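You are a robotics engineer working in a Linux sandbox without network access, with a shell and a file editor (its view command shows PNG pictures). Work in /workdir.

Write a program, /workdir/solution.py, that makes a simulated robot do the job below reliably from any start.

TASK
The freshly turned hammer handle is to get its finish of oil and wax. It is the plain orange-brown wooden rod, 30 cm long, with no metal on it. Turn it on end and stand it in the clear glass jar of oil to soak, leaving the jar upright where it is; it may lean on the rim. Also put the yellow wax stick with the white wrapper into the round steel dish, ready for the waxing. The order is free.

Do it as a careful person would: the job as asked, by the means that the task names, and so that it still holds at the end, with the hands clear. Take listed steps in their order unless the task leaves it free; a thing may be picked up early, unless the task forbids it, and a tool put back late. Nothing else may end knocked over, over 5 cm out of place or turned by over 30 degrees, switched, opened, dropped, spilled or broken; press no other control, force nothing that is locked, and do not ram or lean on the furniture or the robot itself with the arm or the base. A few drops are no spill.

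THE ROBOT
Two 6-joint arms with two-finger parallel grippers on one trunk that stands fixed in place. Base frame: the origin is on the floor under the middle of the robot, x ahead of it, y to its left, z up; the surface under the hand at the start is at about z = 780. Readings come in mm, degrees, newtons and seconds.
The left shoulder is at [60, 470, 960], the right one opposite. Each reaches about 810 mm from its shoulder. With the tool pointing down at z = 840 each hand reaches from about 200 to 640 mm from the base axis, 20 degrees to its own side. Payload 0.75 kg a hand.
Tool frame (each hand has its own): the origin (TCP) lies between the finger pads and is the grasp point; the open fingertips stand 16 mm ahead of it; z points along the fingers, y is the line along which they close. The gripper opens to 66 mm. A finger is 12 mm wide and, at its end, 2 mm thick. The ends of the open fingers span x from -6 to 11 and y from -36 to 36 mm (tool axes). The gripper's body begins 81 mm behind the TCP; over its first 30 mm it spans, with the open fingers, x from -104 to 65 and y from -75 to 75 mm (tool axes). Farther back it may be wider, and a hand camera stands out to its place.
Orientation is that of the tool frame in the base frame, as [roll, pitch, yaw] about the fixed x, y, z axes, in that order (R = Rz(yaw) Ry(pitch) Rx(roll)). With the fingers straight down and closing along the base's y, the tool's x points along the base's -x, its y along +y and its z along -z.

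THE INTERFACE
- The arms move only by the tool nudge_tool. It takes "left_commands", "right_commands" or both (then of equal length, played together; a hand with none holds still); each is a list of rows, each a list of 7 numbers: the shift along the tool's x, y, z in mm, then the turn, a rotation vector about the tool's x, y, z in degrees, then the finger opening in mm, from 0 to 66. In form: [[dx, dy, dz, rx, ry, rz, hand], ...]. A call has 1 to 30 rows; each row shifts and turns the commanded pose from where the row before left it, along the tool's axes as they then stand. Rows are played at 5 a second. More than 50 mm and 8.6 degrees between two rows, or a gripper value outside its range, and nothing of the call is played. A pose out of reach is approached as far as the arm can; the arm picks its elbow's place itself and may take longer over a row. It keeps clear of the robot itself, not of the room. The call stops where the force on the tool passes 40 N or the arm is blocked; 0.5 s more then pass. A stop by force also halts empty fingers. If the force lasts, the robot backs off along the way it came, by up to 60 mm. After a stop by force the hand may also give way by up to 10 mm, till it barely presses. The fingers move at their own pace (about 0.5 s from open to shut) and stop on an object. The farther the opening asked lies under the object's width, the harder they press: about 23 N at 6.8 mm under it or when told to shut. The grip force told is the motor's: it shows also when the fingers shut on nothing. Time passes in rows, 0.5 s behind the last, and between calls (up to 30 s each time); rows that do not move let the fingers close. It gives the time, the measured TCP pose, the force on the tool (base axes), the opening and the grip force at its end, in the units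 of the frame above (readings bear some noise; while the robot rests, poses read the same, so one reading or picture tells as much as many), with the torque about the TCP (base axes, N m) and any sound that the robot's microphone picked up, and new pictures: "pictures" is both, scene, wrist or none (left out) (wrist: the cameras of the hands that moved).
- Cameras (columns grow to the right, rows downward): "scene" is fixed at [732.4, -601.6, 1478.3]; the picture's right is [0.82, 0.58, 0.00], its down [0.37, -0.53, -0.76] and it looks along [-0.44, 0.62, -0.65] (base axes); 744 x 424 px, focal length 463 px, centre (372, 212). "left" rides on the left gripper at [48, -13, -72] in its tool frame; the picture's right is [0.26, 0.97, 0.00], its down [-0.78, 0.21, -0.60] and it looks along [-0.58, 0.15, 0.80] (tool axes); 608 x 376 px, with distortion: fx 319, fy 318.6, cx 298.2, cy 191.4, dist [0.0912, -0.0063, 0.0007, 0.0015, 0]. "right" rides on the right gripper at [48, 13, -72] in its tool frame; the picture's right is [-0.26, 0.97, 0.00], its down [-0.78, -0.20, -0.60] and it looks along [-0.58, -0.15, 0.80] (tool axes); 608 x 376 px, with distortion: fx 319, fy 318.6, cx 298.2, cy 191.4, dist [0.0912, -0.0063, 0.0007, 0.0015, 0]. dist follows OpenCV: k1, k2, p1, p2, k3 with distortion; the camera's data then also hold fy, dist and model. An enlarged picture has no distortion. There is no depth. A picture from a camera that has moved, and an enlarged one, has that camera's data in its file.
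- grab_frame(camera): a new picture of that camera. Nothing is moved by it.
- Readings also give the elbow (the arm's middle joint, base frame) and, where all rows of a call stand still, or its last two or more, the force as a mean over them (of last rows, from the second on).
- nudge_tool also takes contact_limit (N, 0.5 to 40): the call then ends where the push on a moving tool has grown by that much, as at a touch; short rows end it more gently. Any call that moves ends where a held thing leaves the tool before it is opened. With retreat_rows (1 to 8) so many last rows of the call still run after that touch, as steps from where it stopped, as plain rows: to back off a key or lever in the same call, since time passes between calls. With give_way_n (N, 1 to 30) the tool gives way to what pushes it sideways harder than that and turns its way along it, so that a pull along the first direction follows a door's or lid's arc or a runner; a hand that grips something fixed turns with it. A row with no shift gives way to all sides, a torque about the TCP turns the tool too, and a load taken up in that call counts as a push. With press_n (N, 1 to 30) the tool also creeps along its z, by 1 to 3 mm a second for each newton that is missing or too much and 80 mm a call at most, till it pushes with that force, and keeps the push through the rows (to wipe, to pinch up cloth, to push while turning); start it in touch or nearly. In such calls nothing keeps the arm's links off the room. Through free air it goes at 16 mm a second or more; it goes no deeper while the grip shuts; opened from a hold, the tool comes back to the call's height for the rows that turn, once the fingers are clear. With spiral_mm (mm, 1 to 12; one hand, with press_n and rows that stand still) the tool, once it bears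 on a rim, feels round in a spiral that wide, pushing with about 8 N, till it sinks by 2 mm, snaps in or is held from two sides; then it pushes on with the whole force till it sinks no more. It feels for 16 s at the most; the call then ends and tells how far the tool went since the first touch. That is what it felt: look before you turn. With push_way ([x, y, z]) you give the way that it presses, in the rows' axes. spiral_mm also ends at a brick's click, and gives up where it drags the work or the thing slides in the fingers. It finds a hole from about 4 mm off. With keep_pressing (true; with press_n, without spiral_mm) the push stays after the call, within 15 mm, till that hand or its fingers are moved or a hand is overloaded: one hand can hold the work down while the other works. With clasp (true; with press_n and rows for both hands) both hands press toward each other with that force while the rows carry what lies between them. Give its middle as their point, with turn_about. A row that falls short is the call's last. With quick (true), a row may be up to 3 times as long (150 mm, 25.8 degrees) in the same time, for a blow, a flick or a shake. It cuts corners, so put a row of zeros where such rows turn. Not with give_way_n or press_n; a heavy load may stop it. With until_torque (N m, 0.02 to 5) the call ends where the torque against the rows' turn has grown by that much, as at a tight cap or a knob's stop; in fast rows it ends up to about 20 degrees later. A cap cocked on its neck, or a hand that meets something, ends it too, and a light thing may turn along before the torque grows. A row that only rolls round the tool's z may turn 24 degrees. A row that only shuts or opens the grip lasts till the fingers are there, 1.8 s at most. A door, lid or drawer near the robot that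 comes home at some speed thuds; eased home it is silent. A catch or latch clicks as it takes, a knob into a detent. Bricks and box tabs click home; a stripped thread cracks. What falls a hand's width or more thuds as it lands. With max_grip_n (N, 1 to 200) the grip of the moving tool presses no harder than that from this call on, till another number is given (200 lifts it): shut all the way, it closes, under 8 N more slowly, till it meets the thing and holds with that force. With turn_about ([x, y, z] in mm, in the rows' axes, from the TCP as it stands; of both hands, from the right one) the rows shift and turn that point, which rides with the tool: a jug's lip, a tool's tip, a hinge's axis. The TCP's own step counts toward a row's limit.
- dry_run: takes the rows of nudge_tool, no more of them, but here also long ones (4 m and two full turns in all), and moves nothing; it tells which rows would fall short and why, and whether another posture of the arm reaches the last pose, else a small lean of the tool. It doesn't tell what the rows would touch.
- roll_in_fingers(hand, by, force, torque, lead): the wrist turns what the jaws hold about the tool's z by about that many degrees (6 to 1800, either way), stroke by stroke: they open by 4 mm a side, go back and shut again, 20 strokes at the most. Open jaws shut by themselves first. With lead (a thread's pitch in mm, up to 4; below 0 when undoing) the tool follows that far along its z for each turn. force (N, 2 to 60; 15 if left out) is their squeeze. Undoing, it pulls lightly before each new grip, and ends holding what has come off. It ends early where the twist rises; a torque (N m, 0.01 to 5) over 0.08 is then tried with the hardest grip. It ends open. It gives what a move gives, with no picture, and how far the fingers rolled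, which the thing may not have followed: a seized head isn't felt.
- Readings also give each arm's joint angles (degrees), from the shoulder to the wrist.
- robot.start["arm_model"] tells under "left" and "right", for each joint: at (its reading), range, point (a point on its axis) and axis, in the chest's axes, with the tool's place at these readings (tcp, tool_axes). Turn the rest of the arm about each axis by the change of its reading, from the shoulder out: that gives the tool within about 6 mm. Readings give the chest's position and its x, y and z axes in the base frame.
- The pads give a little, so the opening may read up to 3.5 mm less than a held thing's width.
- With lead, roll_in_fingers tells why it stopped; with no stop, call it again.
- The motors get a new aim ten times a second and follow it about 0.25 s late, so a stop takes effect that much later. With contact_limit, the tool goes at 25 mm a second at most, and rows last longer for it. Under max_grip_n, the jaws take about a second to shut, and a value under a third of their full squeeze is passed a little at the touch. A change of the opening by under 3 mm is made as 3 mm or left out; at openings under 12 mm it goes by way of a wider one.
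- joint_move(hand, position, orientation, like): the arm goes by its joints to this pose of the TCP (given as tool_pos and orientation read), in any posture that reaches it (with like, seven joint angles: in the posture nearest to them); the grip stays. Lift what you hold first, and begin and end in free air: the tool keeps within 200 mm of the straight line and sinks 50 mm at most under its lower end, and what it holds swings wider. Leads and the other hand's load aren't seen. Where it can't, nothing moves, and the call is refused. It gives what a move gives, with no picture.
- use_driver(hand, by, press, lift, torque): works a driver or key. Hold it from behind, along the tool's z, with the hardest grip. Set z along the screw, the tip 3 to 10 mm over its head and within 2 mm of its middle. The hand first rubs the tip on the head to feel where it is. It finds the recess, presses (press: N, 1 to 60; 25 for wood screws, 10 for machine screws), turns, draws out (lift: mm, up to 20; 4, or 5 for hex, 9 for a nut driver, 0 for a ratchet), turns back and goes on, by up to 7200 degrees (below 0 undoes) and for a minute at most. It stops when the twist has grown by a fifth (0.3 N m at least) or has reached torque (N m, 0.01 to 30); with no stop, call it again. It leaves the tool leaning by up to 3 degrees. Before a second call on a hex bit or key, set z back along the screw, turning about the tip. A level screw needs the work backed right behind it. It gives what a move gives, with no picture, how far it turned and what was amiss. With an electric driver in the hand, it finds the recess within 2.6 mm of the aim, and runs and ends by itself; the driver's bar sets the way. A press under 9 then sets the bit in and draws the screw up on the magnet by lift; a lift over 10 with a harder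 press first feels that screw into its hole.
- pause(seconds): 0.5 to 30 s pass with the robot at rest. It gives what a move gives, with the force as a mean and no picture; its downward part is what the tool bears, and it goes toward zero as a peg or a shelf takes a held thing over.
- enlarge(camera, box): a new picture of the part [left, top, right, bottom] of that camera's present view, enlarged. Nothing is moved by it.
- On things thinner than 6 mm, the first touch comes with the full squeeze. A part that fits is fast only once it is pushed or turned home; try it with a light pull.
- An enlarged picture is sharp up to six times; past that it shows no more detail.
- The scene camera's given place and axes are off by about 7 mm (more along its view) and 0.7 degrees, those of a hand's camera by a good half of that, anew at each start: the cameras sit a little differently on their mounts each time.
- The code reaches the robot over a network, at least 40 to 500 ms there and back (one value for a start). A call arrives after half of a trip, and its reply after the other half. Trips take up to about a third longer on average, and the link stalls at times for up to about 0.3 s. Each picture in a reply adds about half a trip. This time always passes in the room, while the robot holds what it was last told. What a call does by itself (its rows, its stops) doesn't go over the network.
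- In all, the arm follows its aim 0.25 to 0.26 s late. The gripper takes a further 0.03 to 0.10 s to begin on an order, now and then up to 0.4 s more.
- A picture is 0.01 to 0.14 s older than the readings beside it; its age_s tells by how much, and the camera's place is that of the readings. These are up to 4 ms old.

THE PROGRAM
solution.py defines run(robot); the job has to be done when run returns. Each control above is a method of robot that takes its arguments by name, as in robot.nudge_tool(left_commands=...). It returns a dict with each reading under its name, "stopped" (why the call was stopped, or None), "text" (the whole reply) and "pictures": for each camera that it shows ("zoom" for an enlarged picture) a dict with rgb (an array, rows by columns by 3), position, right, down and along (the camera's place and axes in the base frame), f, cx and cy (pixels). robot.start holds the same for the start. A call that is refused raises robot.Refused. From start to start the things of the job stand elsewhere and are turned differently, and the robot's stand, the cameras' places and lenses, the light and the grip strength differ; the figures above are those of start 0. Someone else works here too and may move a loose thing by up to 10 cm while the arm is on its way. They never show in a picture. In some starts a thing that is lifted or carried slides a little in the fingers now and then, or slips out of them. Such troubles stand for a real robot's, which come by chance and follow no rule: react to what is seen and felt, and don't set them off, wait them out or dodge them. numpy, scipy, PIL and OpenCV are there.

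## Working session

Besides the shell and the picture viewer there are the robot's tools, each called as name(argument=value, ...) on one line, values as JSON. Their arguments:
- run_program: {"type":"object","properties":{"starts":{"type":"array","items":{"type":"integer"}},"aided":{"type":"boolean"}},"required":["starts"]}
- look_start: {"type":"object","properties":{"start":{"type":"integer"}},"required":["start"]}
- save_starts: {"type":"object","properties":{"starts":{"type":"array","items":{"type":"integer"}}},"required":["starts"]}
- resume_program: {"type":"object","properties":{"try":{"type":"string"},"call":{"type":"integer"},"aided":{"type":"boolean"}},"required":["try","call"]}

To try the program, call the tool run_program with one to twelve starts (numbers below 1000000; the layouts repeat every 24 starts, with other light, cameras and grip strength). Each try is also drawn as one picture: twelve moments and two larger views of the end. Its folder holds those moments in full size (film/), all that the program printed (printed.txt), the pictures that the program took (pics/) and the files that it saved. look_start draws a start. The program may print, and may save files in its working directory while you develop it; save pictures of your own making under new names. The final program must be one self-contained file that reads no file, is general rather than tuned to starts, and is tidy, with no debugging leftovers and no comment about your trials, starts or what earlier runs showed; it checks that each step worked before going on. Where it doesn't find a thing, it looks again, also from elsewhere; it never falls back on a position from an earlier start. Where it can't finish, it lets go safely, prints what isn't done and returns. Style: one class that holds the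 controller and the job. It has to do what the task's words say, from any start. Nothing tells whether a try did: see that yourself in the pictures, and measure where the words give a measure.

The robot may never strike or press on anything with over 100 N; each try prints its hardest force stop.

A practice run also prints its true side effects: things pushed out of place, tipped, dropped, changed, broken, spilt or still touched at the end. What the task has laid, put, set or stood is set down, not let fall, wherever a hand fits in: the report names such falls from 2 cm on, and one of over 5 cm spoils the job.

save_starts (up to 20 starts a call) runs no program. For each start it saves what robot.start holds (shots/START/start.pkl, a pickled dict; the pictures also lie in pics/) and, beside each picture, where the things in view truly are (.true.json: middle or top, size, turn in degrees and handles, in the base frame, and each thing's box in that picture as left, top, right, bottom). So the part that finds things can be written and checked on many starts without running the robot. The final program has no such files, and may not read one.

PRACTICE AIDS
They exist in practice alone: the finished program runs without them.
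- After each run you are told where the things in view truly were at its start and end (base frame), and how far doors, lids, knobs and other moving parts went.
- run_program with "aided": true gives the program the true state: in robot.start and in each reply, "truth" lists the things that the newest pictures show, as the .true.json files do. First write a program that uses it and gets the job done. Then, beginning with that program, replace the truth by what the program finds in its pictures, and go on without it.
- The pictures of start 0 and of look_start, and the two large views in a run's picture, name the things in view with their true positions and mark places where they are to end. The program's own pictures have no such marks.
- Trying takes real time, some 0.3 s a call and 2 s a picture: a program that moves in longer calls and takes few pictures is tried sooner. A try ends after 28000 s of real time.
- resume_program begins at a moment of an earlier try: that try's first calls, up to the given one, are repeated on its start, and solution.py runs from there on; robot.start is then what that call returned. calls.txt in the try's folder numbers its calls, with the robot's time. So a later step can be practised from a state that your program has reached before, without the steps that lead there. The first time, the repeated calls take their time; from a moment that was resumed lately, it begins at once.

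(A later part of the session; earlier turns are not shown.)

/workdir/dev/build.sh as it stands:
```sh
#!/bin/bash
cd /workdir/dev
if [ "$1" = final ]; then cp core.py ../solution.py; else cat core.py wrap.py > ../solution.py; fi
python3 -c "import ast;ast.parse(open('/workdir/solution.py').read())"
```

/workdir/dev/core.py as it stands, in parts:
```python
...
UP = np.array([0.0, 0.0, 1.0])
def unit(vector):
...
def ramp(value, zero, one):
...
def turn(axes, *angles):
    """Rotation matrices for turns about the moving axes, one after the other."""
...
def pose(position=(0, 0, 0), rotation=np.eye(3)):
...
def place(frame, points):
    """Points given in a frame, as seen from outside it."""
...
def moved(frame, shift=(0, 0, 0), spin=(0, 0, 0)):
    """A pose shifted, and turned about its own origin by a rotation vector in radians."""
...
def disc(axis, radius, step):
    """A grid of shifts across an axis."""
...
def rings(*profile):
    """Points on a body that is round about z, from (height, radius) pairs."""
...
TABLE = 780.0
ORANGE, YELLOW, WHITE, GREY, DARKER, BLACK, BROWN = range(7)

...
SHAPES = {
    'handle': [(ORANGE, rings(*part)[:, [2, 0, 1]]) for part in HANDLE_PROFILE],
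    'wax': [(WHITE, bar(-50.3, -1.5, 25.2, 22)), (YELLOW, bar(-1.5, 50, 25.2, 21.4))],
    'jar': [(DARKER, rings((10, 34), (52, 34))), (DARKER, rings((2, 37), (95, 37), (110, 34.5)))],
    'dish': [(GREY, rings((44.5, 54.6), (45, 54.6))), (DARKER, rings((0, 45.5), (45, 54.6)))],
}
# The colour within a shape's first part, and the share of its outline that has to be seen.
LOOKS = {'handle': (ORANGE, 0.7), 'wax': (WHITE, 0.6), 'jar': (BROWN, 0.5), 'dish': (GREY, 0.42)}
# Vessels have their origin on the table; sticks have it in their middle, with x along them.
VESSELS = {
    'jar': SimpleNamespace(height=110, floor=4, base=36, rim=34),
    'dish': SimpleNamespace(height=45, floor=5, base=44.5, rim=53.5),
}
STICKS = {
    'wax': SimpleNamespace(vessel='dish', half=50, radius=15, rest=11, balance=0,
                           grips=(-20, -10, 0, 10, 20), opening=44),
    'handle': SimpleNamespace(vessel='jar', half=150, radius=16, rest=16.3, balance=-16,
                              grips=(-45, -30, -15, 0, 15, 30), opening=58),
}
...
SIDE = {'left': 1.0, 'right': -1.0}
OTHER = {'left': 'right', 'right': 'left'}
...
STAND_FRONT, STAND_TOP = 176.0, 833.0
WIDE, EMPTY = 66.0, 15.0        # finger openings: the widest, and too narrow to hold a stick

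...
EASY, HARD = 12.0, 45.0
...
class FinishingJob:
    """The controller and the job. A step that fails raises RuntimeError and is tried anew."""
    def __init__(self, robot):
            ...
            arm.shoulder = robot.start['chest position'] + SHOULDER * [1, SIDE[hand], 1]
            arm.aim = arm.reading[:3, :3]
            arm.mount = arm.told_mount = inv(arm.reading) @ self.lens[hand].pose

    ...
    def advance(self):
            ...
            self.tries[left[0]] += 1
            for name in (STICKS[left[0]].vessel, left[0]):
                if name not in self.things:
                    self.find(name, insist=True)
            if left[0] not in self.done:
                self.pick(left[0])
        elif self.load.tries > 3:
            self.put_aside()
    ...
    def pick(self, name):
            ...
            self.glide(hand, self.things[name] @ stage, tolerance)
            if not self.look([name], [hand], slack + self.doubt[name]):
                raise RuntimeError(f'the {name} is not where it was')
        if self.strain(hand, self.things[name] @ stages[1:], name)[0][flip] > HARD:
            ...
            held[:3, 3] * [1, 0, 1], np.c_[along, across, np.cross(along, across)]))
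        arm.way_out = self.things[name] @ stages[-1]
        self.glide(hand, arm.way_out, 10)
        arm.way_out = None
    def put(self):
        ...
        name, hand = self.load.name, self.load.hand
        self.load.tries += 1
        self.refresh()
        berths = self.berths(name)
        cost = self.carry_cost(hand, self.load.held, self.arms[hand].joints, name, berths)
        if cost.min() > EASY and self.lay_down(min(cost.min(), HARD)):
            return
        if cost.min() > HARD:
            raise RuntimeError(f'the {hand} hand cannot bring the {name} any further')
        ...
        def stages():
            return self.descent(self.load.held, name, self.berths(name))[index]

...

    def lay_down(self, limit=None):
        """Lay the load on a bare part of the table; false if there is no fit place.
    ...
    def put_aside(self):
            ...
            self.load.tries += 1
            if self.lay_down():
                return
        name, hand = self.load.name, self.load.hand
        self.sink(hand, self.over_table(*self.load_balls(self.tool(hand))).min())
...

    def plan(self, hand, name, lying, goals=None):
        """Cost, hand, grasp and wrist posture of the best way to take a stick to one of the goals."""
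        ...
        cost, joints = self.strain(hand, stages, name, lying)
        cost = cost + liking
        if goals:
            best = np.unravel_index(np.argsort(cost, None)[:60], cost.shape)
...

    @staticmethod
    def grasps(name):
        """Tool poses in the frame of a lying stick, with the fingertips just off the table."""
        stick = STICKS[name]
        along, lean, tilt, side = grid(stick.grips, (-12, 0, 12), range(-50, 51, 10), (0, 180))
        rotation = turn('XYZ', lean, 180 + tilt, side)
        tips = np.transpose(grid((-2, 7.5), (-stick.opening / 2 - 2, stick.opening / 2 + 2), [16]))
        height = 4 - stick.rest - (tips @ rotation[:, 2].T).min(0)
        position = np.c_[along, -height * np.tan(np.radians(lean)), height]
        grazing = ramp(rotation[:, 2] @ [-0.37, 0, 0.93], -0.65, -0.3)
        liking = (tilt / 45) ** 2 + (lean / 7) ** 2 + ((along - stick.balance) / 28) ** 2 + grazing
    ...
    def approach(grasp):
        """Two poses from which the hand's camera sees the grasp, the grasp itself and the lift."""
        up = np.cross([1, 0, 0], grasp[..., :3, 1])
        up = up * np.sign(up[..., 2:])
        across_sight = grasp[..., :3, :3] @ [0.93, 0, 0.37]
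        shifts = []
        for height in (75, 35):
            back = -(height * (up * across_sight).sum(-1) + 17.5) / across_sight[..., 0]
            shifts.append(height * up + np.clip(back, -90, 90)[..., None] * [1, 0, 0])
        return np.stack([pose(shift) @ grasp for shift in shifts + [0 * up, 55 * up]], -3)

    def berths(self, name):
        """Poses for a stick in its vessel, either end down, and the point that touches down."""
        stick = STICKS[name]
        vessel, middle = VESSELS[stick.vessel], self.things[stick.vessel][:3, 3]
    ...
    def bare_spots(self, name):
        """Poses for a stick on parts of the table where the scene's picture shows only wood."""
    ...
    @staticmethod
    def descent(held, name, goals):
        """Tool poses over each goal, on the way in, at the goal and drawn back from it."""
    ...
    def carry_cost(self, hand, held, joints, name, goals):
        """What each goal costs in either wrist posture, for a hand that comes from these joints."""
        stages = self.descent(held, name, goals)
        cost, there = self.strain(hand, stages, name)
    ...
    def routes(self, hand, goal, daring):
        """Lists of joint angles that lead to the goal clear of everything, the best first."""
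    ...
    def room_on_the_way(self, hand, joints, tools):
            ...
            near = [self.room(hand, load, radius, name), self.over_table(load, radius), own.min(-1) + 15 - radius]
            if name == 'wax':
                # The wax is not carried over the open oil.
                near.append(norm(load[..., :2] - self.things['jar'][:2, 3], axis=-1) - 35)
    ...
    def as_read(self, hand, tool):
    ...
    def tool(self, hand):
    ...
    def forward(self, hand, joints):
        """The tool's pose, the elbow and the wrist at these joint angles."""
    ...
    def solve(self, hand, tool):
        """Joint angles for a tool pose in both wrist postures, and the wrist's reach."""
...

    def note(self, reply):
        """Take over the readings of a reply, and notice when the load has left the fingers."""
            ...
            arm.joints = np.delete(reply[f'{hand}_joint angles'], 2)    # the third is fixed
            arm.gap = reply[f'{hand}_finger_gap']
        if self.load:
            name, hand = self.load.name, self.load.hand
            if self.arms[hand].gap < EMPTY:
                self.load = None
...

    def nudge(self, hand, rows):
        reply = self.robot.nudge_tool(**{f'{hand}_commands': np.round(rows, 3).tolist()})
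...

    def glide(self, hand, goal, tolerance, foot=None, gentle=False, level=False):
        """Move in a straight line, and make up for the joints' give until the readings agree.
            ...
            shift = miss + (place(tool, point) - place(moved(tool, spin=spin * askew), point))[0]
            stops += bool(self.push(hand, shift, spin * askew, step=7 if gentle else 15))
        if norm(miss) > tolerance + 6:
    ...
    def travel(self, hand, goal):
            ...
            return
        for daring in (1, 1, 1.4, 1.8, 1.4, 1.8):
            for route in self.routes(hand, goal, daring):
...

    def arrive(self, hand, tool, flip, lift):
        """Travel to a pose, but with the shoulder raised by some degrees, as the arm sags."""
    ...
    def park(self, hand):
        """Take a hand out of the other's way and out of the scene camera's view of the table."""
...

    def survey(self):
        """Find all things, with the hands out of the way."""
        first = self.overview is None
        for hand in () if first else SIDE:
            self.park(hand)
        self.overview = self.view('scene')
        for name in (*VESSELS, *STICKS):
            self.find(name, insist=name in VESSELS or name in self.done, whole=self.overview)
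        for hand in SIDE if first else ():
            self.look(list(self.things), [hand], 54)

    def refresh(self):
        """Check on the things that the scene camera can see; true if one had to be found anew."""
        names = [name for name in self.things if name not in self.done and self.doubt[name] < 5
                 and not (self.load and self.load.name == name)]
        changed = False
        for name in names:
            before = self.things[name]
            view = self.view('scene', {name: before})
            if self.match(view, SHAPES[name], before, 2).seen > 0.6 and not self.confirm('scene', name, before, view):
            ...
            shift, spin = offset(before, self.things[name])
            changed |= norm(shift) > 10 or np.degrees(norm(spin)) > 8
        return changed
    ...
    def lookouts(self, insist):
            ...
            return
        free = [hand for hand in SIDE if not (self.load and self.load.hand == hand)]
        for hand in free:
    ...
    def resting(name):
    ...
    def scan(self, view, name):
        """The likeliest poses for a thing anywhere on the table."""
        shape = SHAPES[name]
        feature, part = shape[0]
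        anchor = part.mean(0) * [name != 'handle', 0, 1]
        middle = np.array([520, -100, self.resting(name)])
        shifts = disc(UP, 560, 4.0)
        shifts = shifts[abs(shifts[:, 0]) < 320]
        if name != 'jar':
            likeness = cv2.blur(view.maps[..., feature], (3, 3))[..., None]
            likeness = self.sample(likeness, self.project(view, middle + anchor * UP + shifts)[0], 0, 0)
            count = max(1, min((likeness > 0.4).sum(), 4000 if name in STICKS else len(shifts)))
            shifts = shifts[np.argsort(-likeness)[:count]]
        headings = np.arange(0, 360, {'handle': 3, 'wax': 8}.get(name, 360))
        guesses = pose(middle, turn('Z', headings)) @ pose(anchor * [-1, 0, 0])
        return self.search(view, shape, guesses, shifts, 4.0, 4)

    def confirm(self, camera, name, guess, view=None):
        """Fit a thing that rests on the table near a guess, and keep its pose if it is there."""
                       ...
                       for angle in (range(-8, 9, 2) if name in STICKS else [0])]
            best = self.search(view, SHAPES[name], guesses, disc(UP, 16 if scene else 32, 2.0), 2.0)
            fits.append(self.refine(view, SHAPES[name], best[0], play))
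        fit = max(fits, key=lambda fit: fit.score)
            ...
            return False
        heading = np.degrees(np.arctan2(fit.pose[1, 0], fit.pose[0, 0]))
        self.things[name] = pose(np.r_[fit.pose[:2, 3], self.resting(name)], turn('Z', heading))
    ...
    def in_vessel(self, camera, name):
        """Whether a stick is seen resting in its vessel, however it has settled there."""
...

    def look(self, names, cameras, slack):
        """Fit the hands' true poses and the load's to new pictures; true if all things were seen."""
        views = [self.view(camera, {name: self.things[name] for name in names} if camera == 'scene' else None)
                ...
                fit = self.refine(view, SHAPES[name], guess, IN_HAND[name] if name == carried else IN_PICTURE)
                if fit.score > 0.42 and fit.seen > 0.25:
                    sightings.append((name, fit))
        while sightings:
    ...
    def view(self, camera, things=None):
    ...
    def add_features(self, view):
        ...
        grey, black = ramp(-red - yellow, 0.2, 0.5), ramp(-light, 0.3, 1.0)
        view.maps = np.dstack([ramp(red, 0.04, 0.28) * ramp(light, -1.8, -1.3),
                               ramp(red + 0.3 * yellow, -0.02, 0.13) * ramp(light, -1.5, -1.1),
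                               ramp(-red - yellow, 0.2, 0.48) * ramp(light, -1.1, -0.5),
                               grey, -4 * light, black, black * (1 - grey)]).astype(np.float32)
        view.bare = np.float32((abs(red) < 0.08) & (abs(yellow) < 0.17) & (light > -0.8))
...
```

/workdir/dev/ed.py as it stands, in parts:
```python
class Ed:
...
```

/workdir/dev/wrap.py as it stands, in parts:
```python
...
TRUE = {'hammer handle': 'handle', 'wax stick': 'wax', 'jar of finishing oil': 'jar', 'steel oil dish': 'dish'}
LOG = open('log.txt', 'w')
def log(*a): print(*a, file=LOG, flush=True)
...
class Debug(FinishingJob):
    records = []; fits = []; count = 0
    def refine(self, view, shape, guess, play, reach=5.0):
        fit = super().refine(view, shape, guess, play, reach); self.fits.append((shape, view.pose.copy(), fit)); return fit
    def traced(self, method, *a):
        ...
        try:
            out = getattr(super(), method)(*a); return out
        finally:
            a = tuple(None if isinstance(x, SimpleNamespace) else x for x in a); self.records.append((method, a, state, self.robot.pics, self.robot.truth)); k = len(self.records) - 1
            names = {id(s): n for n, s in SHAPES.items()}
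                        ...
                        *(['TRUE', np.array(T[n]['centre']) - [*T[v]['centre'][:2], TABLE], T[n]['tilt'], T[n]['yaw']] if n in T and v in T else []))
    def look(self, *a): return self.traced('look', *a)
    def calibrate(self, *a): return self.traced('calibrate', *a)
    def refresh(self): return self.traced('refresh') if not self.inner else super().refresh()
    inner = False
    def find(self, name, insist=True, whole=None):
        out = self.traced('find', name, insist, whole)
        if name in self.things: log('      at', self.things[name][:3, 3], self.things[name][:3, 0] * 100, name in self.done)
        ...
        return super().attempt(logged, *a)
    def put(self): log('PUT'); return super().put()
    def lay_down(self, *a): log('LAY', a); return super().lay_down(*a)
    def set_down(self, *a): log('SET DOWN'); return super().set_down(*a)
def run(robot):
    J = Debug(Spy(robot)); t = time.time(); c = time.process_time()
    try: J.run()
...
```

```bash
cd /workdir/dev && cat > e2.py <<'EOF'
from ed import Ed
e=Ed()
e.rep("ramp(-red - yellow, 0.2, 0.48) * ramp(light, -1.1, -0.5)","ramp(-red - yellow, 0.03, 0.38) * ramp(light, -1.2, -0.6)")
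# vessels have no heading
e.rep("heading = np.degrees(np.arctan2(fit.pose[1, 0], fit.pose[0, 0]))","heading = np.degrees(np.arctan2(fit.pose[1, 0], fit.pose[0, 0])) * (name in STICKS)")
e.rep("changed |= norm(shift) > 10 or np.degrees(norm(spin)) > 8","changed |= norm(shift) > 10 or (name in STICKS and np.degrees(norm(spin)) > 8)")
# scan
e.between("        if name != 'jar':\n            likeness","        headings = np.arange(0, 360, {",'''        if name != 'jar':
            colour = view.maps[..., feature]
            blurred = np.dstack([cv2.blur(colour, (size, size)) for size in (3, int(view.f / 14))])
            pixels = self.project(view, middle + anchor * UP + shifts)[0]
            here, around = (self.sample(blurred, pixels, k, 0) for k in (0, 1))
            count = np.clip((here > 0.4).sum(), 1, 4000 if name in STICKS else None)
            shifts = shifts[np.argsort((here <= 0.4) + around - here)[:count]]
''')
# steeper looks
e.between("        up = np.cross([1, 0, 0], grasp[..., :3, 1])","    def berths(self, name):",'''        up = np.cross([1, 0, 0], grasp[..., :3, 1])
        up = up * np.sign(up[..., 2:])
        slant = np.degrees(np.arccos(-(up * (grasp[..., :3, :3] @ SIGHT)).sum(-1)))
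        looking = grasp @ pose(rotation=turn('Y', (slant - 40).clip(0)))
        across_sight = looking[..., :3, :3] @ np.cross([0, 1, 0], SIGHT)
        stages = []
        for height in (75, 35):
            back = -(height * (up * across_sight).sum(-1) + 17.5) / across_sight[..., 0]
            stages.append(pose(height * up + np.clip(back, -90, 90)[..., None] * [1, 0, 0]) @ looking)
        return np.stack(stages + [grasp, pose(55 * up) @ grasp], -3)

''')
e.rep("grazing = ramp(rotation[:, 2] @ [-0.37, 0, 0.93], -0.65, -0.3)","grazing = 2 * ramp(rotation[:, 2] @ SIGHT, -0.75, -0.3)")
e.rep("WIDE, EMPTY = 66.0","SIGHT = unit(np.array([-0.37, 0, 0.93]))       # the free line of sight between the fingers\nWIDE, EMPTY = 66.0")
# retries choose differently
e.rep("        cost = cost + liking\n        if goals:","        # After a failure, chance has a say, so that the same mistake is not made again.\n        cost = cost + liking + self.dice.random(cost.shape) * min(3 * max(self.tries[name] - 2, 0), 9)\n        if goals:")
# landmarks
e.rep('''            if not self.look([name], [hand], slack + self.doubt[name]):
''','''            if not self.look([name], [hand], slack + self.doubt[name], landmarks=True):
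''')
e.rep('''        for hand in SIDE if first else ():
            self.look(list(self.things), [hand], 54)''','''        for hand in SIDE if first else ():
            self.look([], [hand], 54, landmarks=True)''')
e.rep('''    def look(self, names, cameras, slack):
        """Fit the hands' true poses and the load's to new pictures; true if all things were seen."""''','''    def look(self, names, cameras, slack, landmarks=False):
        """Fit the hands' true poses and the load's to new pictures; true if all things were seen.

        With landmarks, the other things on the table are used too, where they are plainly seen.
        """
        others = [name for name in self.things if landmarks and name not in (*names, *self.done)]''')
e.rep('''            for name in names:
                thing = self.things[name]
                sight''','''            for name in names + others:
                thing = self.things[name]
                sight''')
e.rep('''                if fit.score > 0.42 and fit.seen > 0.25:
''','''                if fit.seen > 0.25 and fit.score > (0.48 if name in names else 0.65):
''')
# rows when joint_move refuses
e.between("        for daring in (1, 1, 1.4","    def arrive(self",'''        for attempt, daring in enumerate((1, 1, 1.4, 1.8, 1.4, 1.8)):
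            for route in self.routes(hand, goal, daring):
                reached = 0
                for joints in route:
                    if not self.swing(hand, joints):
                        # The robot often refuses to pass a straight wrist, which rows can do.
                        if attempt == 0 and joints[4] * arm.joints[4] > 0:
                            break
                        self.follow(hand, joints)
                    reached += 1
                if reached == len(route):
                    return
                if reached:
                    break
        raise RuntimeError(f'the {hand} arm finds no free way')

    def swing(self, hand, joints):
        """One move by the joints; false if the robot will not make it."""
        reading = self.as_read(hand, self.forward(hand, joints)[0])
        angles = Rotation.from_matrix(reading[:3, :3]).as_euler('xyz', degrees=True)
        try:
            reply = self.robot.joint_move(hand=hand, position=reading[:3, 3].tolist(),
                                          orientation=angles.tolist(),
                                          like=np.insert(joints, 2, 0).tolist())
        except self.robot.Refused:
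            return False
        self.arms[hand].aim = reading[:3, :3]
        self.note(reply, hand)
        if reply['stopped']:
            raise RuntimeError(f'the {hand} arm was stopped: {reply["stopped"]}')
        return True

    def follow(self, hand, joints):
        """The same move by the joints, played as rows."""
        arm = self.arms[hand]
        count = int(abs(joints - arm.joints) @ [2, 2, 1.5, 1, 1, 1] / 6.5) + 1
        path = self.as_read(hand, self.forward(hand, np.linspace(arm.joints, joints, count + 1))[0])
        steps = inv(path[:-1]) @ path[1:]
        for first in range(0, count, 30):
            if self.nudge(hand, steps[first:first + 30]):
                raise RuntimeError(f'the {hand} arm was stopped on its way')

''')
e.between("    def nudge(self, hand, rows):","    def glide(self",'''    def nudge(self, hand, steps):
        """Play steps, each a pose in the frame of the one before; tells if they were stopped."""
        arm = self.arms[hand]
        spins = Rotation.from_matrix(steps[:, :3, :3]).as_rotvec(degrees=True)
        rows = np.c_[steps[:, :3, 3], spins, np.full(len(steps), arm.opening)]
        reply = self.robot.nudge_tool(**{f'{hand}_commands': rows.round(3).tolist()})
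        for step in steps:
            arm.aim = arm.aim @ step[:3, :3]
        self.note(reply, hand)
        return bool(reply['stopped'])

    def set_fingers(self, hand, opening):
        arm = self.arms[hand]
        if opening != arm.opening:
            arm.opening = opening
            self.nudge(hand, pose(np.zeros((4, 3))))

    def push(self, hand, shift, spin=np.zeros(3), step=15.0):
        """Move the commanded pose by a shift and a spin in the base's axes."""
        count = int(np.clip(np.ceil(max(norm(shift) / step, np.degrees(norm(spin)) / 4)), 1, 29))
        start = pose(rotation=self.arms[hand].aim)
        path = np.array([moved(start, share * shift, share * spin)
                         for share in (*np.linspace(0, 1, count + 1), 1)])
        return self.nudge(hand, inv(path[:-1]) @ path[1:])

''')
e.rep("stops += bool(self.push(hand, shift, spin * askew, step=7 if gentle else 15))","stops += self.push(hand, shift, spin * askew, step=7 if gentle else 15)")
e.rep("    def note(self, reply):","    def note(self, reply, mover=None):")
e.rep("""            arm.gap = reply[f'{hand}_finger_gap']
""","""            arm.gap = reply[f'{hand}_finger_gap']
            if mover is None or (hand == mover and reply['stopped']):
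                arm.aim = arm.reading[:3, :3]       # the orientation that is commanded
""")
e.rep("            arm.aim = arm.reading[:3, :3]\n            arm.mount = arm.told_mount = inv","            arm.mount = inv")
# relay
e.between("    def lay_down(self, limit=None):","    def set_down(self",'''    def lay_down(self, spot, foot, flip):
        name, hand = self.load.name, self.load.hand
        stages = self.descent(self.load.held, SimpleNamespace(poses=spot, heights=(55, 25)))
        self.park(OTHER[hand])
        self.arrive(hand, stages[0], flip, 3)
        self.arms[hand].way_out = stages[0]
        self.set_down(stages[2], foot)
        self.things.pop(name)

''')
e.rep('''        if cost.min() > EASY and self.lay_down(min(cost.min(), HARD)):
            return
''','''        if cost.min() > EASY:
            relay, *spot = self.choose_spot(onward=True)
            if relay < min(cost.min(), HARD):
                return self.lay_down(*spot)
''')
e.rep('''            if self.lay_down():
                return
''','''            cost, *spot = self.choose_spot(onward=False)
            if cost < HARD:
                return self.lay_down(*spot)
''')
e.rep('''    def plan(self, hand, name, lying, goals=None):''','''    def choose_spot(self, onward):
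        """Cost, pose, foot and wrist posture for laying the load on a bare part of the table.

        With onward, the cost of taking it from there to its vessel counts too.
        """
        name, hand = self.load.name, self.load.hand
        spots = self.bare_spots(name)
        cost = self.carry_cost(hand, self.load.held, self.arms[hand].joints, name, spots)
        flips, cost = cost.argmin(0), cost.min(0)
        if onward:
            berths, vessel = self.berths(name), self.things[STICKS[name].vessel][:3, 3]
            taker = min(SIDE, key=lambda side: norm(self.arms[side].shoulder - vessel))
            way = norm(spots.poses[:, :3, 3] - self.arms[taker].shoulder, axis=1)
            total = np.full(len(cost), np.inf)
            for count, index in enumerate(np.argsort(cost + way / 25)[:48]):
                total[index] = cost[index] + self.plan(taker, name, spots.poses[index], berths)[0]
                if count > 10 and total.min() < EASY:
                    break
            cost = total
        index = cost.argmin()
        return cost[index], spots.poses[index], spots.feet[index], flips[index]

    def plan(self, hand, name, lying, goals=None):''')
e.rep("def descent(held, name, goals):","def descent(held, goals):")
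e.rep("self.descent(held, name, goals)","self.descent(held, goals)")
e.rep("self.descent(self.load.held, name, self.berths(name))[index]","self.descent(self.load.held, self.berths(name))[index]")
e.rep('''        arm.way_out = self.things[name] @ stages[-1]
''','''        self.clear_footprint(name)
        arm.way_out = self.things[name] @ stages[-1]
''')
e.rep('''    @staticmethod
    def descent(held, goals):''','''    def clear_footprint(self, name):
        """Mark the place from which a stick is taken as bare."""
        for _, part in SHAPES[name]:
            pixels = self.project(self.overview, place(self.things[name], part))[0]
            hull = cv2.convexHull(np.int32(pixels.round()))
            cv2.fillConvexPoly(self.overview.bare, hull, 1)
            cv2.polylines(self.overview.bare, [hull], True, 1, 7)

    @staticmethod
    def descent(held, goals):''')
e.save()
e=Ed('wrap.py')
e.rep("def look(self, *a): return self.traced('look', *a)","def look(self, names, cameras, slack, landmarks=False): return self.traced('look', names, cameras, slack, landmarks)")
e.rep("log('LAY', a);","log('LAY', a[0][:2, 3], a[0][:2, 0] * 100);")
e.rep("    def put(self): log","""    def follow(self, hand, joints):
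        super().follow(hand, joints); log(f'   #{self.robot.n} follow {hand[0]} {joints} -> {self.arms[hand].joints - joints} at {self.tool(hand)[:3,3]} gap {self.arms[hand].gap}')
    def choose_spot(self, onward):
        r = super().choose_spot(onward); log('SPOT', onward, round(r[0], 1)); return r
    def put(self): log""")
e.save()
EOF
python3 e2.py && ./build.sh && cat > t6.py <<'EOF'
# scan ranks on the start pictures
from tplan import *
from multiprocessing import Pool
import glob
class R:
    Refused=KeyError
    def __init__(s,d): s.start=d
    def enlarge(s,camera,box): return {'pictures':{'zoom':s.start['pictures'][camera]}}
def one(s):
    d,T=load(s); J=FinishingJob(R(d)); v=J.view('scene'); o=[]
    for n in NAMES:
        t=truepose(T,n); G=J.scan(v,n); e=[norm(g[:2,3]-t[:2,3]) for g in G]
        o.append(int(np.argmin(e)) if min(e)<40 else 9)
    return o
if __name__=='__main__':
    S=sorted(int(p.split('/')[-1]) for p in glob.glob('../shots/*'))
    with Pool(2) as p:
        for s,o in zip(S,p.map(one,S)):
            if max(o): print(s,dict(zip(NAMES,o)))
    print(len(S))
EOF
time OMP_NUM_THREADS=1 python3 t6.py
```

```text
23 {'handle': 2, 'wax': 0, 'jar': 0, 'dish': 0}
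24 {'handle': 1, 'wax': 0, 'jar': 0, 'dish': 0}
33 {'handle': 0, 'wax': 0, 'jar': 9, 'dish': 0}
40
real	0m53.669s
user	1m35.699s
sys	0m8.831s
```

save_starts(starts=[47,60,61,62,63,64,65,66,67,68,69,70,71,72,73,74,75,76,77,78])

```text
shots/47: start.pkl, pics/000_scene.true.json, pics/000_right.true.json, pics/000_left.true.json
shots/60: start.pkl, pics/000_scene.true.json, pics/000_right.true.json, pics/000_left.true.json
shots/61: start.pkl, pics/000_scene.true.json, pics/000_right.true.json, pics/000_left.true.json
shots/62: start.pkl, pics/000_scene.true.json, pics/000_right.true.json, pics/000_left.true.json
shots/63: start.pkl, pics/000_scene.true.json, pics/000_right.true.json, pics/000_left.true.json
shots/64: start.pkl, pics/000_scene.true.json, pics/000_right.true.json, pics/000_left.true.json
shots/65: start.pkl, pics/000_scene.true.json, pics/000_right.true.json, pics/000_left.true.json
shots/66: start.pkl, pics/000_scene.true.json, pics/000_right.true.json, pics/000_left.true.json
shots/67: start.pkl, pics/000_scene.true.json, pics/000_right.true.json, pics/000_left.true.json
shots/68: start.pkl, pics/000_scene.true.json, pics/000_right.true.json, pics/000_left.true.json
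shots/69: start.pkl, pics/000_scene.true.json, pics/000_right.true.json, pics/000_left.true.json
shots/70: start.pkl, pics/000_scene.true.json, pics/000_right.true.json, pics/000_left.true.json
shots/71: start.pkl, pics/000_scene.true.json, pics/000_right.true.json, pics/000_left.true.json
shots/72: start.pkl, pics/000_scene.true.json, pics/000_right.true.json, pics/000_left.true.json
shots/73: start.pkl, pics/000_scene.true.json, pics/000_right.true.json, pics/000_left.true.json
shots/74: start.pkl, pics/000_scene.true.json, pics/000_right.true.json, pics/000_left.true.json
shots/75: start.pkl, pics/000_scene.true.json, pics/000_right.true.json, pics/000_left.true.json
shots/76: start.pkl, pics/000_scene.true.json, pics/000_right.true.json, pics/000_left.true.json
shots/77: start.pkl, pics/000_scene.true.json, pics/000_right.true.json, pics/000_left.true.json
shots/78: start.pkl, pics/000_scene.true.json, pics/000_right.true.json, pics/000_left.true.json
```

```bash
cd /workdir/dev && cat > t7.py <<'EOF'
from t6 import *
from replay import overlay
from tile import tile
ims=[]
for a in sys.argv[1:]:
    s,n=a.split(':'); d,T=load(int(s)); J=FinishingJob(R(d)); v=J.view('scene'); im=None
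    for g,c in zip(J.scan(v,n),((0,0,255),(0,255,0),(255,0,0),(255,255,0))): im=overlay(J,v,SHAPES[n],g,im,c); print(s,g[:2,3],truepose(T,n)[:2,3])
    ims.append(im); f=v.maps[...,SHAPES[n][0][0]]; ims.append(np.dstack([np.uint8(np.clip(f*(255 if n!='jar' else 50),0,255))]*3))
cv2.imwrite('v.png',tile(ims,2))
EOF
python3 t7.py 23:handle 24:handle 33:jar; OMP_NUM_THREADS=1 python3 t6.py
```

```text
23 [ 392. -196.] [ 393. -220.]
23 [ 392. -152.] [ 393. -220.]
23 [ 396. -236.] [ 393. -220.]
23 [ 392. -112.] [ 393. -220.]
24 [ 380. -244.] [ 393. -220.]
24 [ 380. -204.] [ 393. -220.]
24 [ 380. -288.] [ 393. -220.]
24 [ 380. -164.] [ 393. -220.]
33 [708.  40.] [627. 145.]
33 [244. -40.] [627. 145.]
33 [ 644. -400.] [627. 145.]
33 [700.  84.] [627. 145.]
23 {'handle': 2, 'wax': 0, 'jar': 0, 'dish': 0}
24 {'handle': 1, 'wax': 0, 'jar': 0, 'dish': 0}
33 {'handle': 0, 'wax': 0, 'jar': 9, 'dish': 0}
61 {'handle': 0, 'wax': 0, 'jar': 1, 'dish': 0}
60
```

View /workdir/dev/v.png

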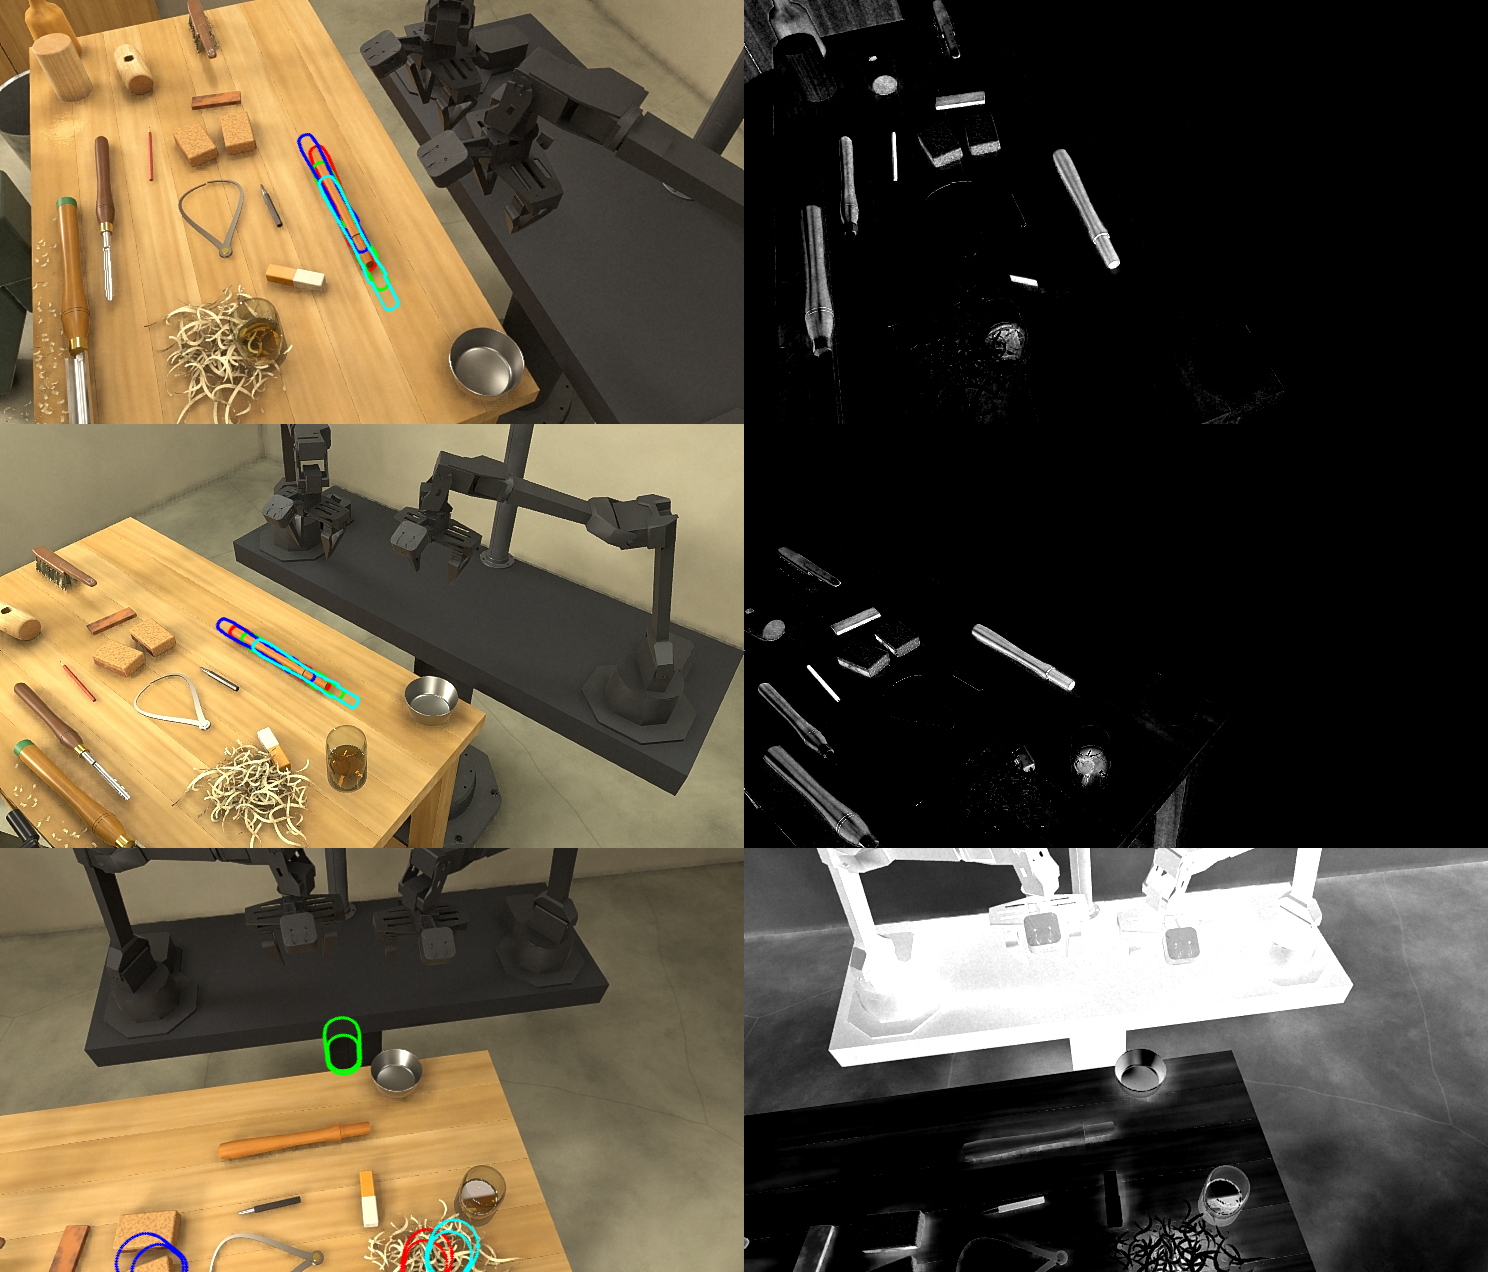

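```bash
cd /workdir/dev && cat > t8.py <<'EOF'
from t6 import *
import copy
def scores(J,v,maps,cl=(-.4,1)):
    shape=SHAPES['jar']; middle=np.array([520,-100,780.]); shifts=disc(UP,560,4.); shifts=shifts[abs(shifts[:,0])<320]
    g=pose(middle); m=cv2.GaussianBlur(maps,(0,0),.6)[...,None].copy(); m[v.clear==0]=np.nan
    out=[]
    for sh in (shape[:1],shape[1:]):
        P,N,F=J.outline(v,sh,g,6.); px,dp=J.project(v,np.float32(place(g,P))+np.float32(shifts)[:,None]); ac=np.float32(N)*(3.6*v.f/dp)[...,None]
        c=np.clip(J.sample(m,px-ac,0,np.nan)-J.sample(m,px+ac,0,np.nan),*cl); out.append(np.nansum(c,1)/np.maximum(np.isfinite(c).sum(1),.6*len(P)))
    return (out[0]*.42+out[1]*.58),shifts+middle
def one(s):
    d,T=load(s); J=FinishingJob(R(d)); v=J.view('scene'); t=truepose(T,'jar')[:2,3]; D=v.maps[...,DARKER]; o=[]
    k=cv2.getStructuringElement(cv2.MORPH_ELLIPSE,(5,5)); G=v.maps[...,GREY]
    for m,cl in ((D,(-.4,1)),(D,(-1,1)),(D,(-.6,.5)),(cv2.medianBlur(D,5),(-1,1)),(cv2.morphologyEx(D,cv2.MORPH_OPEN,k),(-1,1)),(D.clip(0,3),(-1,1)),(D.clip(0,3),(-.6,.5)),(cv2.morphologyEx(D.clip(0,3),cv2.MORPH_OPEN,k),(-.6,.5))):
        sc,P=scores(J,v,m,cl); e=norm(P[:,:2]-t,axis=1); o.append(sc[e<30].max()/sc[e>50].max())
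    return o
if __name__=='__main__':
    np.set_printoptions(precision=2)
    S=sorted(int(p.split('/')[-1]) for p in glob.glob('../shots/*'))
    with Pool(2) as p: A=np.array(p.map(one,S))
    print(np.sort(A,0)[:6],np.median(A,0)); print([S[i] for i in A.argmin(0)])
EOF
time OMP_NUM_THREADS=1 python3 t8.py
```

```text
[[0.79 0.85 0.74 0.86 0.59 0.84 0.67 0.59]
 [1.06 0.92 0.82 0.91 0.69 1.03 0.88 0.77]
 [1.13 0.98 0.86 0.92 0.78 1.03 0.9  1.11]
 [1.14 1.04 0.87 1.06 0.8  1.23 0.98 1.2 ]
 [1.19 1.09 0.91 1.15 1.19 1.28 1.03 1.23]
 [1.23 1.19 1.02 1.21 1.2  1.36 1.15 1.25]] [1.74 1.84 1.52 1.84 1.78 1.98 1.64 1.78]
[33, 33, 33, 33, 37, 33, 33, 37]
real	1m59.902s
user	3m21.767s
sys	0m22.510s
```

```bash
cd /workdir/dev && cat > t9.py <<'EOF'
from t8 import *
def one(s):
    d,T=load(s); J=FinishingJob(R(d)); v=J.view('scene'); t=truepose(T,'jar')[:2,3]; D=v.maps[...,DARKER]; o=[]
    sc,P=scores(J,v,D); e=norm(P[:,:2]-t,axis=1); i=np.argmax(sc-9*(e>30))
    px=J.project(v,P+[0,0,31])[0]; size=int(v.f/24)
    for m in (v.maps[...,BROWN],v.maps[...,BLACK],np.maximum(v.maps[...,BLACK],v.maps[...,GREY])):
        b=J.sample(cv2.blur(m,(size,size))[...,None],px,0,0); o+=[b[i]]
        s2=sc*ramp(b,.1,.6); o+=[s2[e<30].max()/s2[e>50].max()]
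    return o
if __name__=='__main__':
    np.set_printoptions(precision=2)
    S=sorted(int(p.split('/')[-1]) for p in glob.glob('../shots/*'))
    with Pool(2) as p: A=np.array(p.map(one,S))
    print(np.sort(A,0)[:6],np.median(A,0)); print([S[i] for i in A.argmin(0)])
EOF
time OMP_NUM_THREADS=1 python3 t9.py
```

```text
[[0.   0.69 0.   0.3  0.61 0.94]
 [0.01 0.95 0.02 0.42 0.63 1.06]
 [0.12 1.14 0.12 0.59 0.63 1.13]
 [0.22 1.28 0.22 0.82 0.68 1.22]
 [0.3  1.48 0.3  1.05 0.68 1.23]
 [0.48 1.54 0.48 1.23 0.69 1.39]] [0.77 2.43 0.77 2.07 0.8  1.86]
[62, 62, 62, 37, 47, 33]
real	0m15.024s
user	0m24.510s
sys	0m3.231s
```

```bash
cd /workdir/dev && cat > t10.py <<'EOF'
from t6 import *
from tile import tile
S=sorted(int(p.split('/')[-1]) for p in glob.glob('../shots/*')); A=[]
for s in S:
    d,T=load(s); J=FinishingJob(R(d)); v=J.view('scene'); t=truepose(T,'jar')[:3,3]+[0,0,40]
    tt=[x for x in __import__('json').load(open(f'../shots/{s}/pics/000_scene.true.json'))['things'] if x['name'].startswith('jar')][0]
    b=tt['box']; c=np.int32([(b[0]+b[2])/2,(b[1]+b[3])/2]); 
    im=cv2.copyMakeBorder(v.rgb[...,::-1],50,50,50,50,0)[c[1]:c[1]+100,c[0]+10:c[0]+90]; im=cv2.resize(im,None,fx=1.6,fy=1.6,interpolation=cv2.INTER_CUBIC); cv2.putText(im,str(s),(2,14),0,.5,(255,255,255),1); A.append(im)
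cv2.imwrite('v.png',tile(A,12))
EOF
python3 t10.py
```

```text
(no output)
```

View /workdir/dev/v.png

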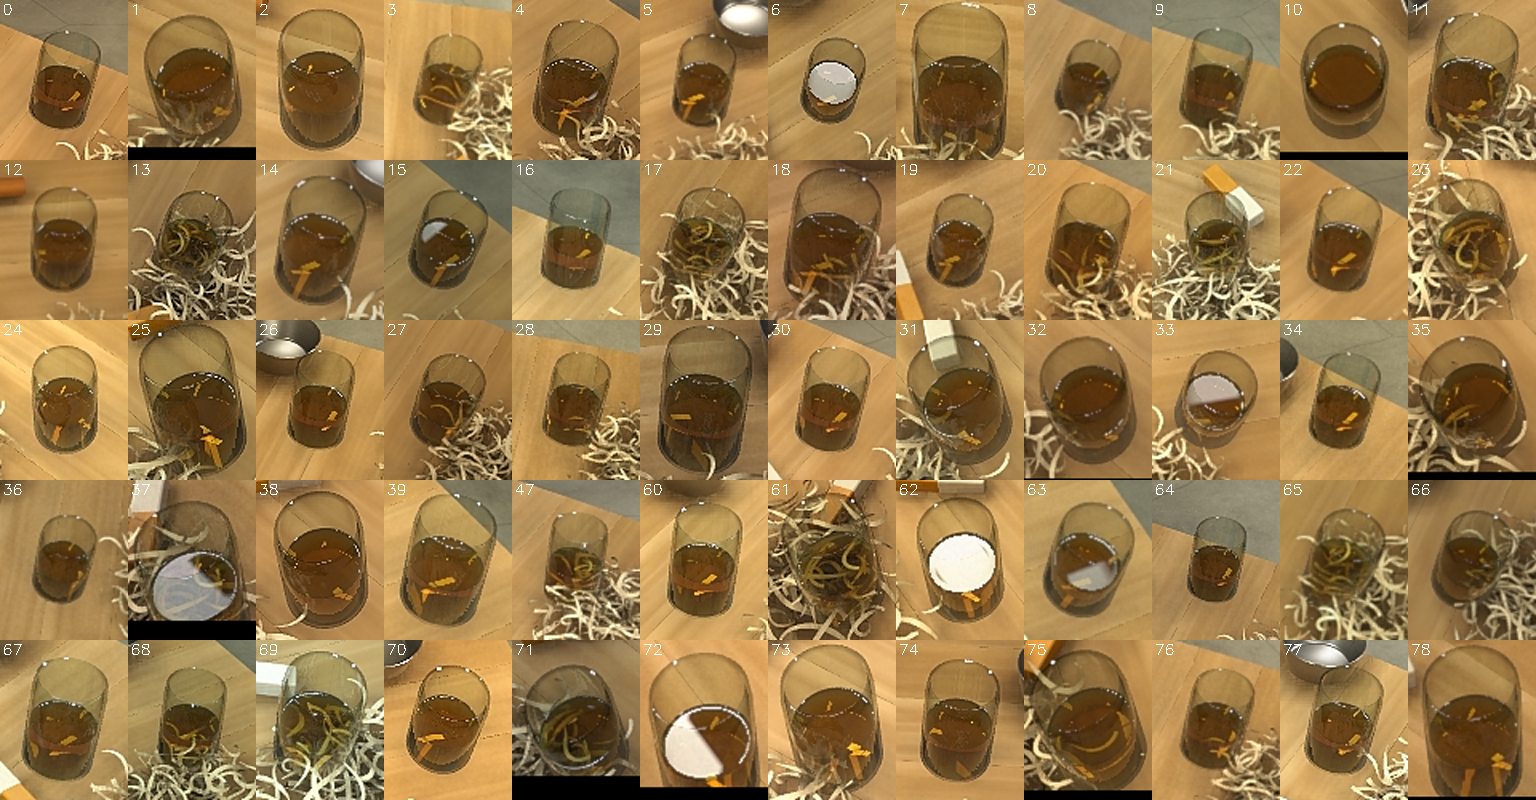

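```bash
cd /workdir/dev && cat > e3.py <<'EOF'
from ed import Ed
e=Ed()
e.rep("ORANGE, YELLOW, WHITE, GREY, DARKER, BLACK, BROWN = range(7)","ORANGE, YELLOW, WHITE, GREY, DARKER, BLACK, OILIER, OIL = range(8)")
e.rep("'jar': (BROWN, 0.5)","'jar': (OIL, 0.5)")
e.rep("'jar': [(DARKER, rings((10, 34), (52, 34)))","'jar': [(OILIER, rings((10, 34), (52, 34)))")
e.rep('''        view.maps = np.dstack([''','''        # The oil is dark but where it mirrors a lamp; such a patch is wider than a shaving.
        width = int(6 * view.f / max(view.pose[2, 3] - TABLE, 200)) | 1
        sheen = cv2.morphologyEx(ramp(-red - yellow, 0.3, 0.55) * ramp(light, -0.7, -0.4),
                                 cv2.MORPH_OPEN, np.ones((width, width)))
        view.maps = np.dstack([''')
e.rep("grey, -4 * light, black, black * (1 - grey)]).astype(np.float32)","""grey, -4 * light, black, -4 * light * (1 - sheen) + 4 * sheen,
                               np.maximum(black * (1 - grey), sheen)]).astype(np.float32)""")
e.between("        middle = np.array([520, -100, self.resting(name)])","        headings = np.arange(0, 360, {",'''        middle = np.array([520, -100, self.resting(name)])
        shifts = disc(UP, 560, 4.0)
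        shifts = shifts[abs(shifts[:, 0]) < 320]
        colour = view.maps[..., LOOKS[name][0]]
        sizes = 3 if name in STICKS else int(view.f / 24), int(view.f / 14)
        blurred = np.dstack([cv2.blur(colour, (size, size)) for size in sizes])
        pixels = self.project(view, middle + anchor * UP + shifts)[0]
        here, around = (self.sample(blurred, pixels, k, 0) for k in (0, 1))
        count = np.clip((here > 0.4).sum(), 1, 4000 if name in STICKS else None)
        shifts = shifts[np.argsort((here <= 0.4) + around - here)[:count]]
''')
e.rep('''        feature, part = shape[0]
        anchor = part.mean(0) * [name''','''        anchor = shape[0][1].mean(0) * [name''')
e.between("    def survey(self):","    def refresh(self):",'''    def survey(self):
        """Find all things, with the hands out of the way."""
        first = self.overview is None
        for hand in () if first else SIDE:
            self.park(hand)
        self.overview = self.view('scene')
        for name, stick in STICKS.items():
            if name in self.done and self.in_vessel('scene', name):
                self.confirm('scene', stick.vessel, self.things[stick.vessel])
            else:
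                self.find(stick.vessel, whole=self.overview)
                self.find(name, whole=self.overview)
        for hand in SIDE if first else ():
            self.look([], [hand], 54, landmarks=True)

''')
e.rep('''            for name in (STICKS[left[0]].vessel, left[0]):
                if name not in self.things:
                    self.find(name, insist=True)
            if left[0] not in self.done:
                self.pick(left[0])
''','''            for name in (STICKS[left[0]].vessel, left[0]):
                if name not in self.things:
                    raise RuntimeError(f'the {name} is nowhere to be seen')
            self.pick(left[0])
''')
e.between("    def find(self, name, insist=True, whole=None):","        free = [hand for hand in SIDE if not",'''    def find(self, name, whole=None):
        """Look for a thing where it was, on the table and in its vessel, from more and more places."""
        self.done.discard(name)
        for camera in self.lookouts():
            if name in self.things and self.confirm(camera, name, self.things[name]):
                return
            guesses = self.scan(whole or self.view(camera), name)
            if any(self.confirm(camera, name, guess) for guess in guesses):
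                return
            if name in STICKS and self.in_vessel(camera, name):
                return
            whole = None
        self.things.pop(name, None)
        if self.load and name == STICKS[self.load.name].vessel:
            raise RuntimeError(f'the {name} is nowhere to be seen')

    def lookouts(self):
        """The scene camera; then again with the hands aside; then the hands, moved over the table."""
        yield 'scene'
''')
e.rep('''        stick = STICKS[name]
        vessel, middle = VESSELS[stick.vessel], self.things[stick.vessel][:3, 3]
        if name == 'handle':
            slope, heading''','''        stick = STICKS[name]
        if stick.vessel not in self.things:
            return False
        vessel, middle = VESSELS[stick.vessel], self.things[stick.vessel][:3, 3]
        if name == 'handle':
            slope, heading''')
e.rep("            if name == 'wax':\n                # The wax is not","            if name == 'wax' and 'jar' in self.things:\n                # The wax is not")
e.rep('''        fits = []
        for end in (0, 180)''','''        shifts, fits = disc(UP, 16 if scene else 32, 2.0), []
        if name == 'handle':
            shifts = shifts + 2 * np.outer(shifts @ guess[:3, 0], guess[:3, 0])
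        for end in (0, 180)''')
e.rep("best = self.search(view, SHAPES[name], guesses, disc(UP, 16 if scene else 32, 2.0), 2.0)\n            fits.append(self.refine(view, SHAPES[name], best[0], play))","best = self.search(view, SHAPES[name], guesses, shifts, 2.0)[0]\n            fits.append(self.refine(view, SHAPES[name], best, play))")
e.rep('''        self.load.tries += 1
        self.refresh()
''','''        self.load.tries += 1
        self.refresh()
        if STICKS[name].vessel not in self.things:
            self.find(STICKS[name].vessel)
''')
e.save()
e=Ed('wrap.py')
e.rep("def find(self, name, insist=True, whole=None):\n        out = self.traced('find', name, insist, whole)","def in_vessel(self, camera, name): return super().in_vessel(camera, name) if self.depth else self.traced('in_vessel', camera, name)\n    depth = 0\n    def find(self, name, whole=None):\n        out = self.traced('find', name, whole)")
e.rep("            out = getattr(super(), method)(*a); return out\n        finally:\n","            self.depth += 1; out = getattr(super(), method)(*a); return out\n        finally:\n            self.depth -= 1\n")
e.rep("    J = Debug(Spy(robot)); t = time.time()","""    if MOSAIC:
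        H, W = robot.start['pictures']['scene']['rgb'].shape[:2]; tiles = []
        for j in range(4):
            for i in range(4):
                p = dict(robot.enlarge(camera='scene', box=[i * W // 4, j * H // 4, (i + 1) * W // 4, (j + 1) * H // 4])['pictures']['zoom']); p['rgb'] = cv2.imencode('.jpg', p['rgb'][..., ::-1], [1, 97])[1]; tiles.append(p)
        pickle.dump((dict(robot.start), tiles), open('mosaic.pkl', 'wb'))
    J = Debug(Spy(robot)); t = time.time()""")
e.rep("LOG = open(","MOSAIC = True\nLOG = open(")
e.save()
EOF
python3 e3.py && ./build.sh && OMP_NUM_THREADS=1 python3 t6.py; cat > t11.py <<'EOF'
# relay planning offline
from t6 import *
def one(a):
    s,seed=a; d,T=load(s); J=job(s); J.robot=R(d); J.overview=J.view('scene'); o=''; rng=np.random.default_rng(seed)
    for n in NAMES:   # scene frame
        g=J.scan(J.overview,n); t=J.things[n]
    for n in STICKS:
        t0=time.time()
        try: h,g,f=J.choose_grasp(n)
        except RuntimeError as e: o+=f' {n} NOGRASP'; continue
        J.clear_footprint(n); park=J.arms[h].joints; lying=J.things[n]
        J.arms[h].joints=J.solve(h,pose(UP*55)@lying@g)[0][f]; J.load=SimpleNamespace(name=n,hand=h,held=inv(g))
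        c=J.carry_cost(h,inv(g),J.arms[h].joints,n,J.berths(n)).min()
        if c>EASY:
            r,spot,_,_=J.choose_spot(True); o+=f' {n} {h} {describe(g)} direct {min(c,999):.0f} relay {min(r,999):.0f} at {spot[:2,3]} {spot[:2,0]*10} {time.time()-t0:.0f}s'
        J.arms[h].joints=park; J.load=None; J.things[n]=J.berths(n).poses[0]; J.done.add(n)
    return o
if __name__=='__main__':
    S=list(range(24))
    with Pool(2) as p:
        for s,o in zip(S,p.map(one,[(s,0) for s in S])):
            if o: print(s,o)
EOF
OMP_NUM_THREADS=1 python3 t11.py
```

```text
23 {'handle': 2, 'wax': 0, 'jar': 0, 'dish': 0}
24 {'handle': 1, 'wax': 0, 'jar': 0, 'dish': 0}
61 {'handle': 0, 'wax': 0, 'jar': 1, 'dish': 0}
60
5  wax right at    0 tilt -30 lean  12 x-1 direct 999 relay 1 at [340. 120.] [ -0. -10.] 9s
9  handle right at  -15 tilt   0 lean   0 x-1 direct 999 relay 10 at [420. -40.] [5. 9.] 5s
10  wax right at  -20 tilt  30 lean   0 x 1 direct 999 relay 1 at [300.  40.] [ 0. 10.] 9s handle right at  -15 tilt   0 lean   0 x-1 direct 21 relay 2 at [300. -40.] [ -0. -10.] 4s
12  wax right at  -20 tilt  30 lean  12 x 1 direct 999 relay 1 at [420.  80.] [9. 5.] 9s
18  wax right at    0 tilt  20 lean   0 x 1 direct 999 relay 2 at [300.  80.] [9. 5.] 9s
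20  wax right at  -20 tilt  30 lean   0 x 1 direct 999 relay 2 at [300.  40.] [ 0. 10.] 9s
21  wax right at   10 tilt -30 lean   0 x-1 direct 999 relay 1 at [300.  40.] [ -0. -10.] 9s
```

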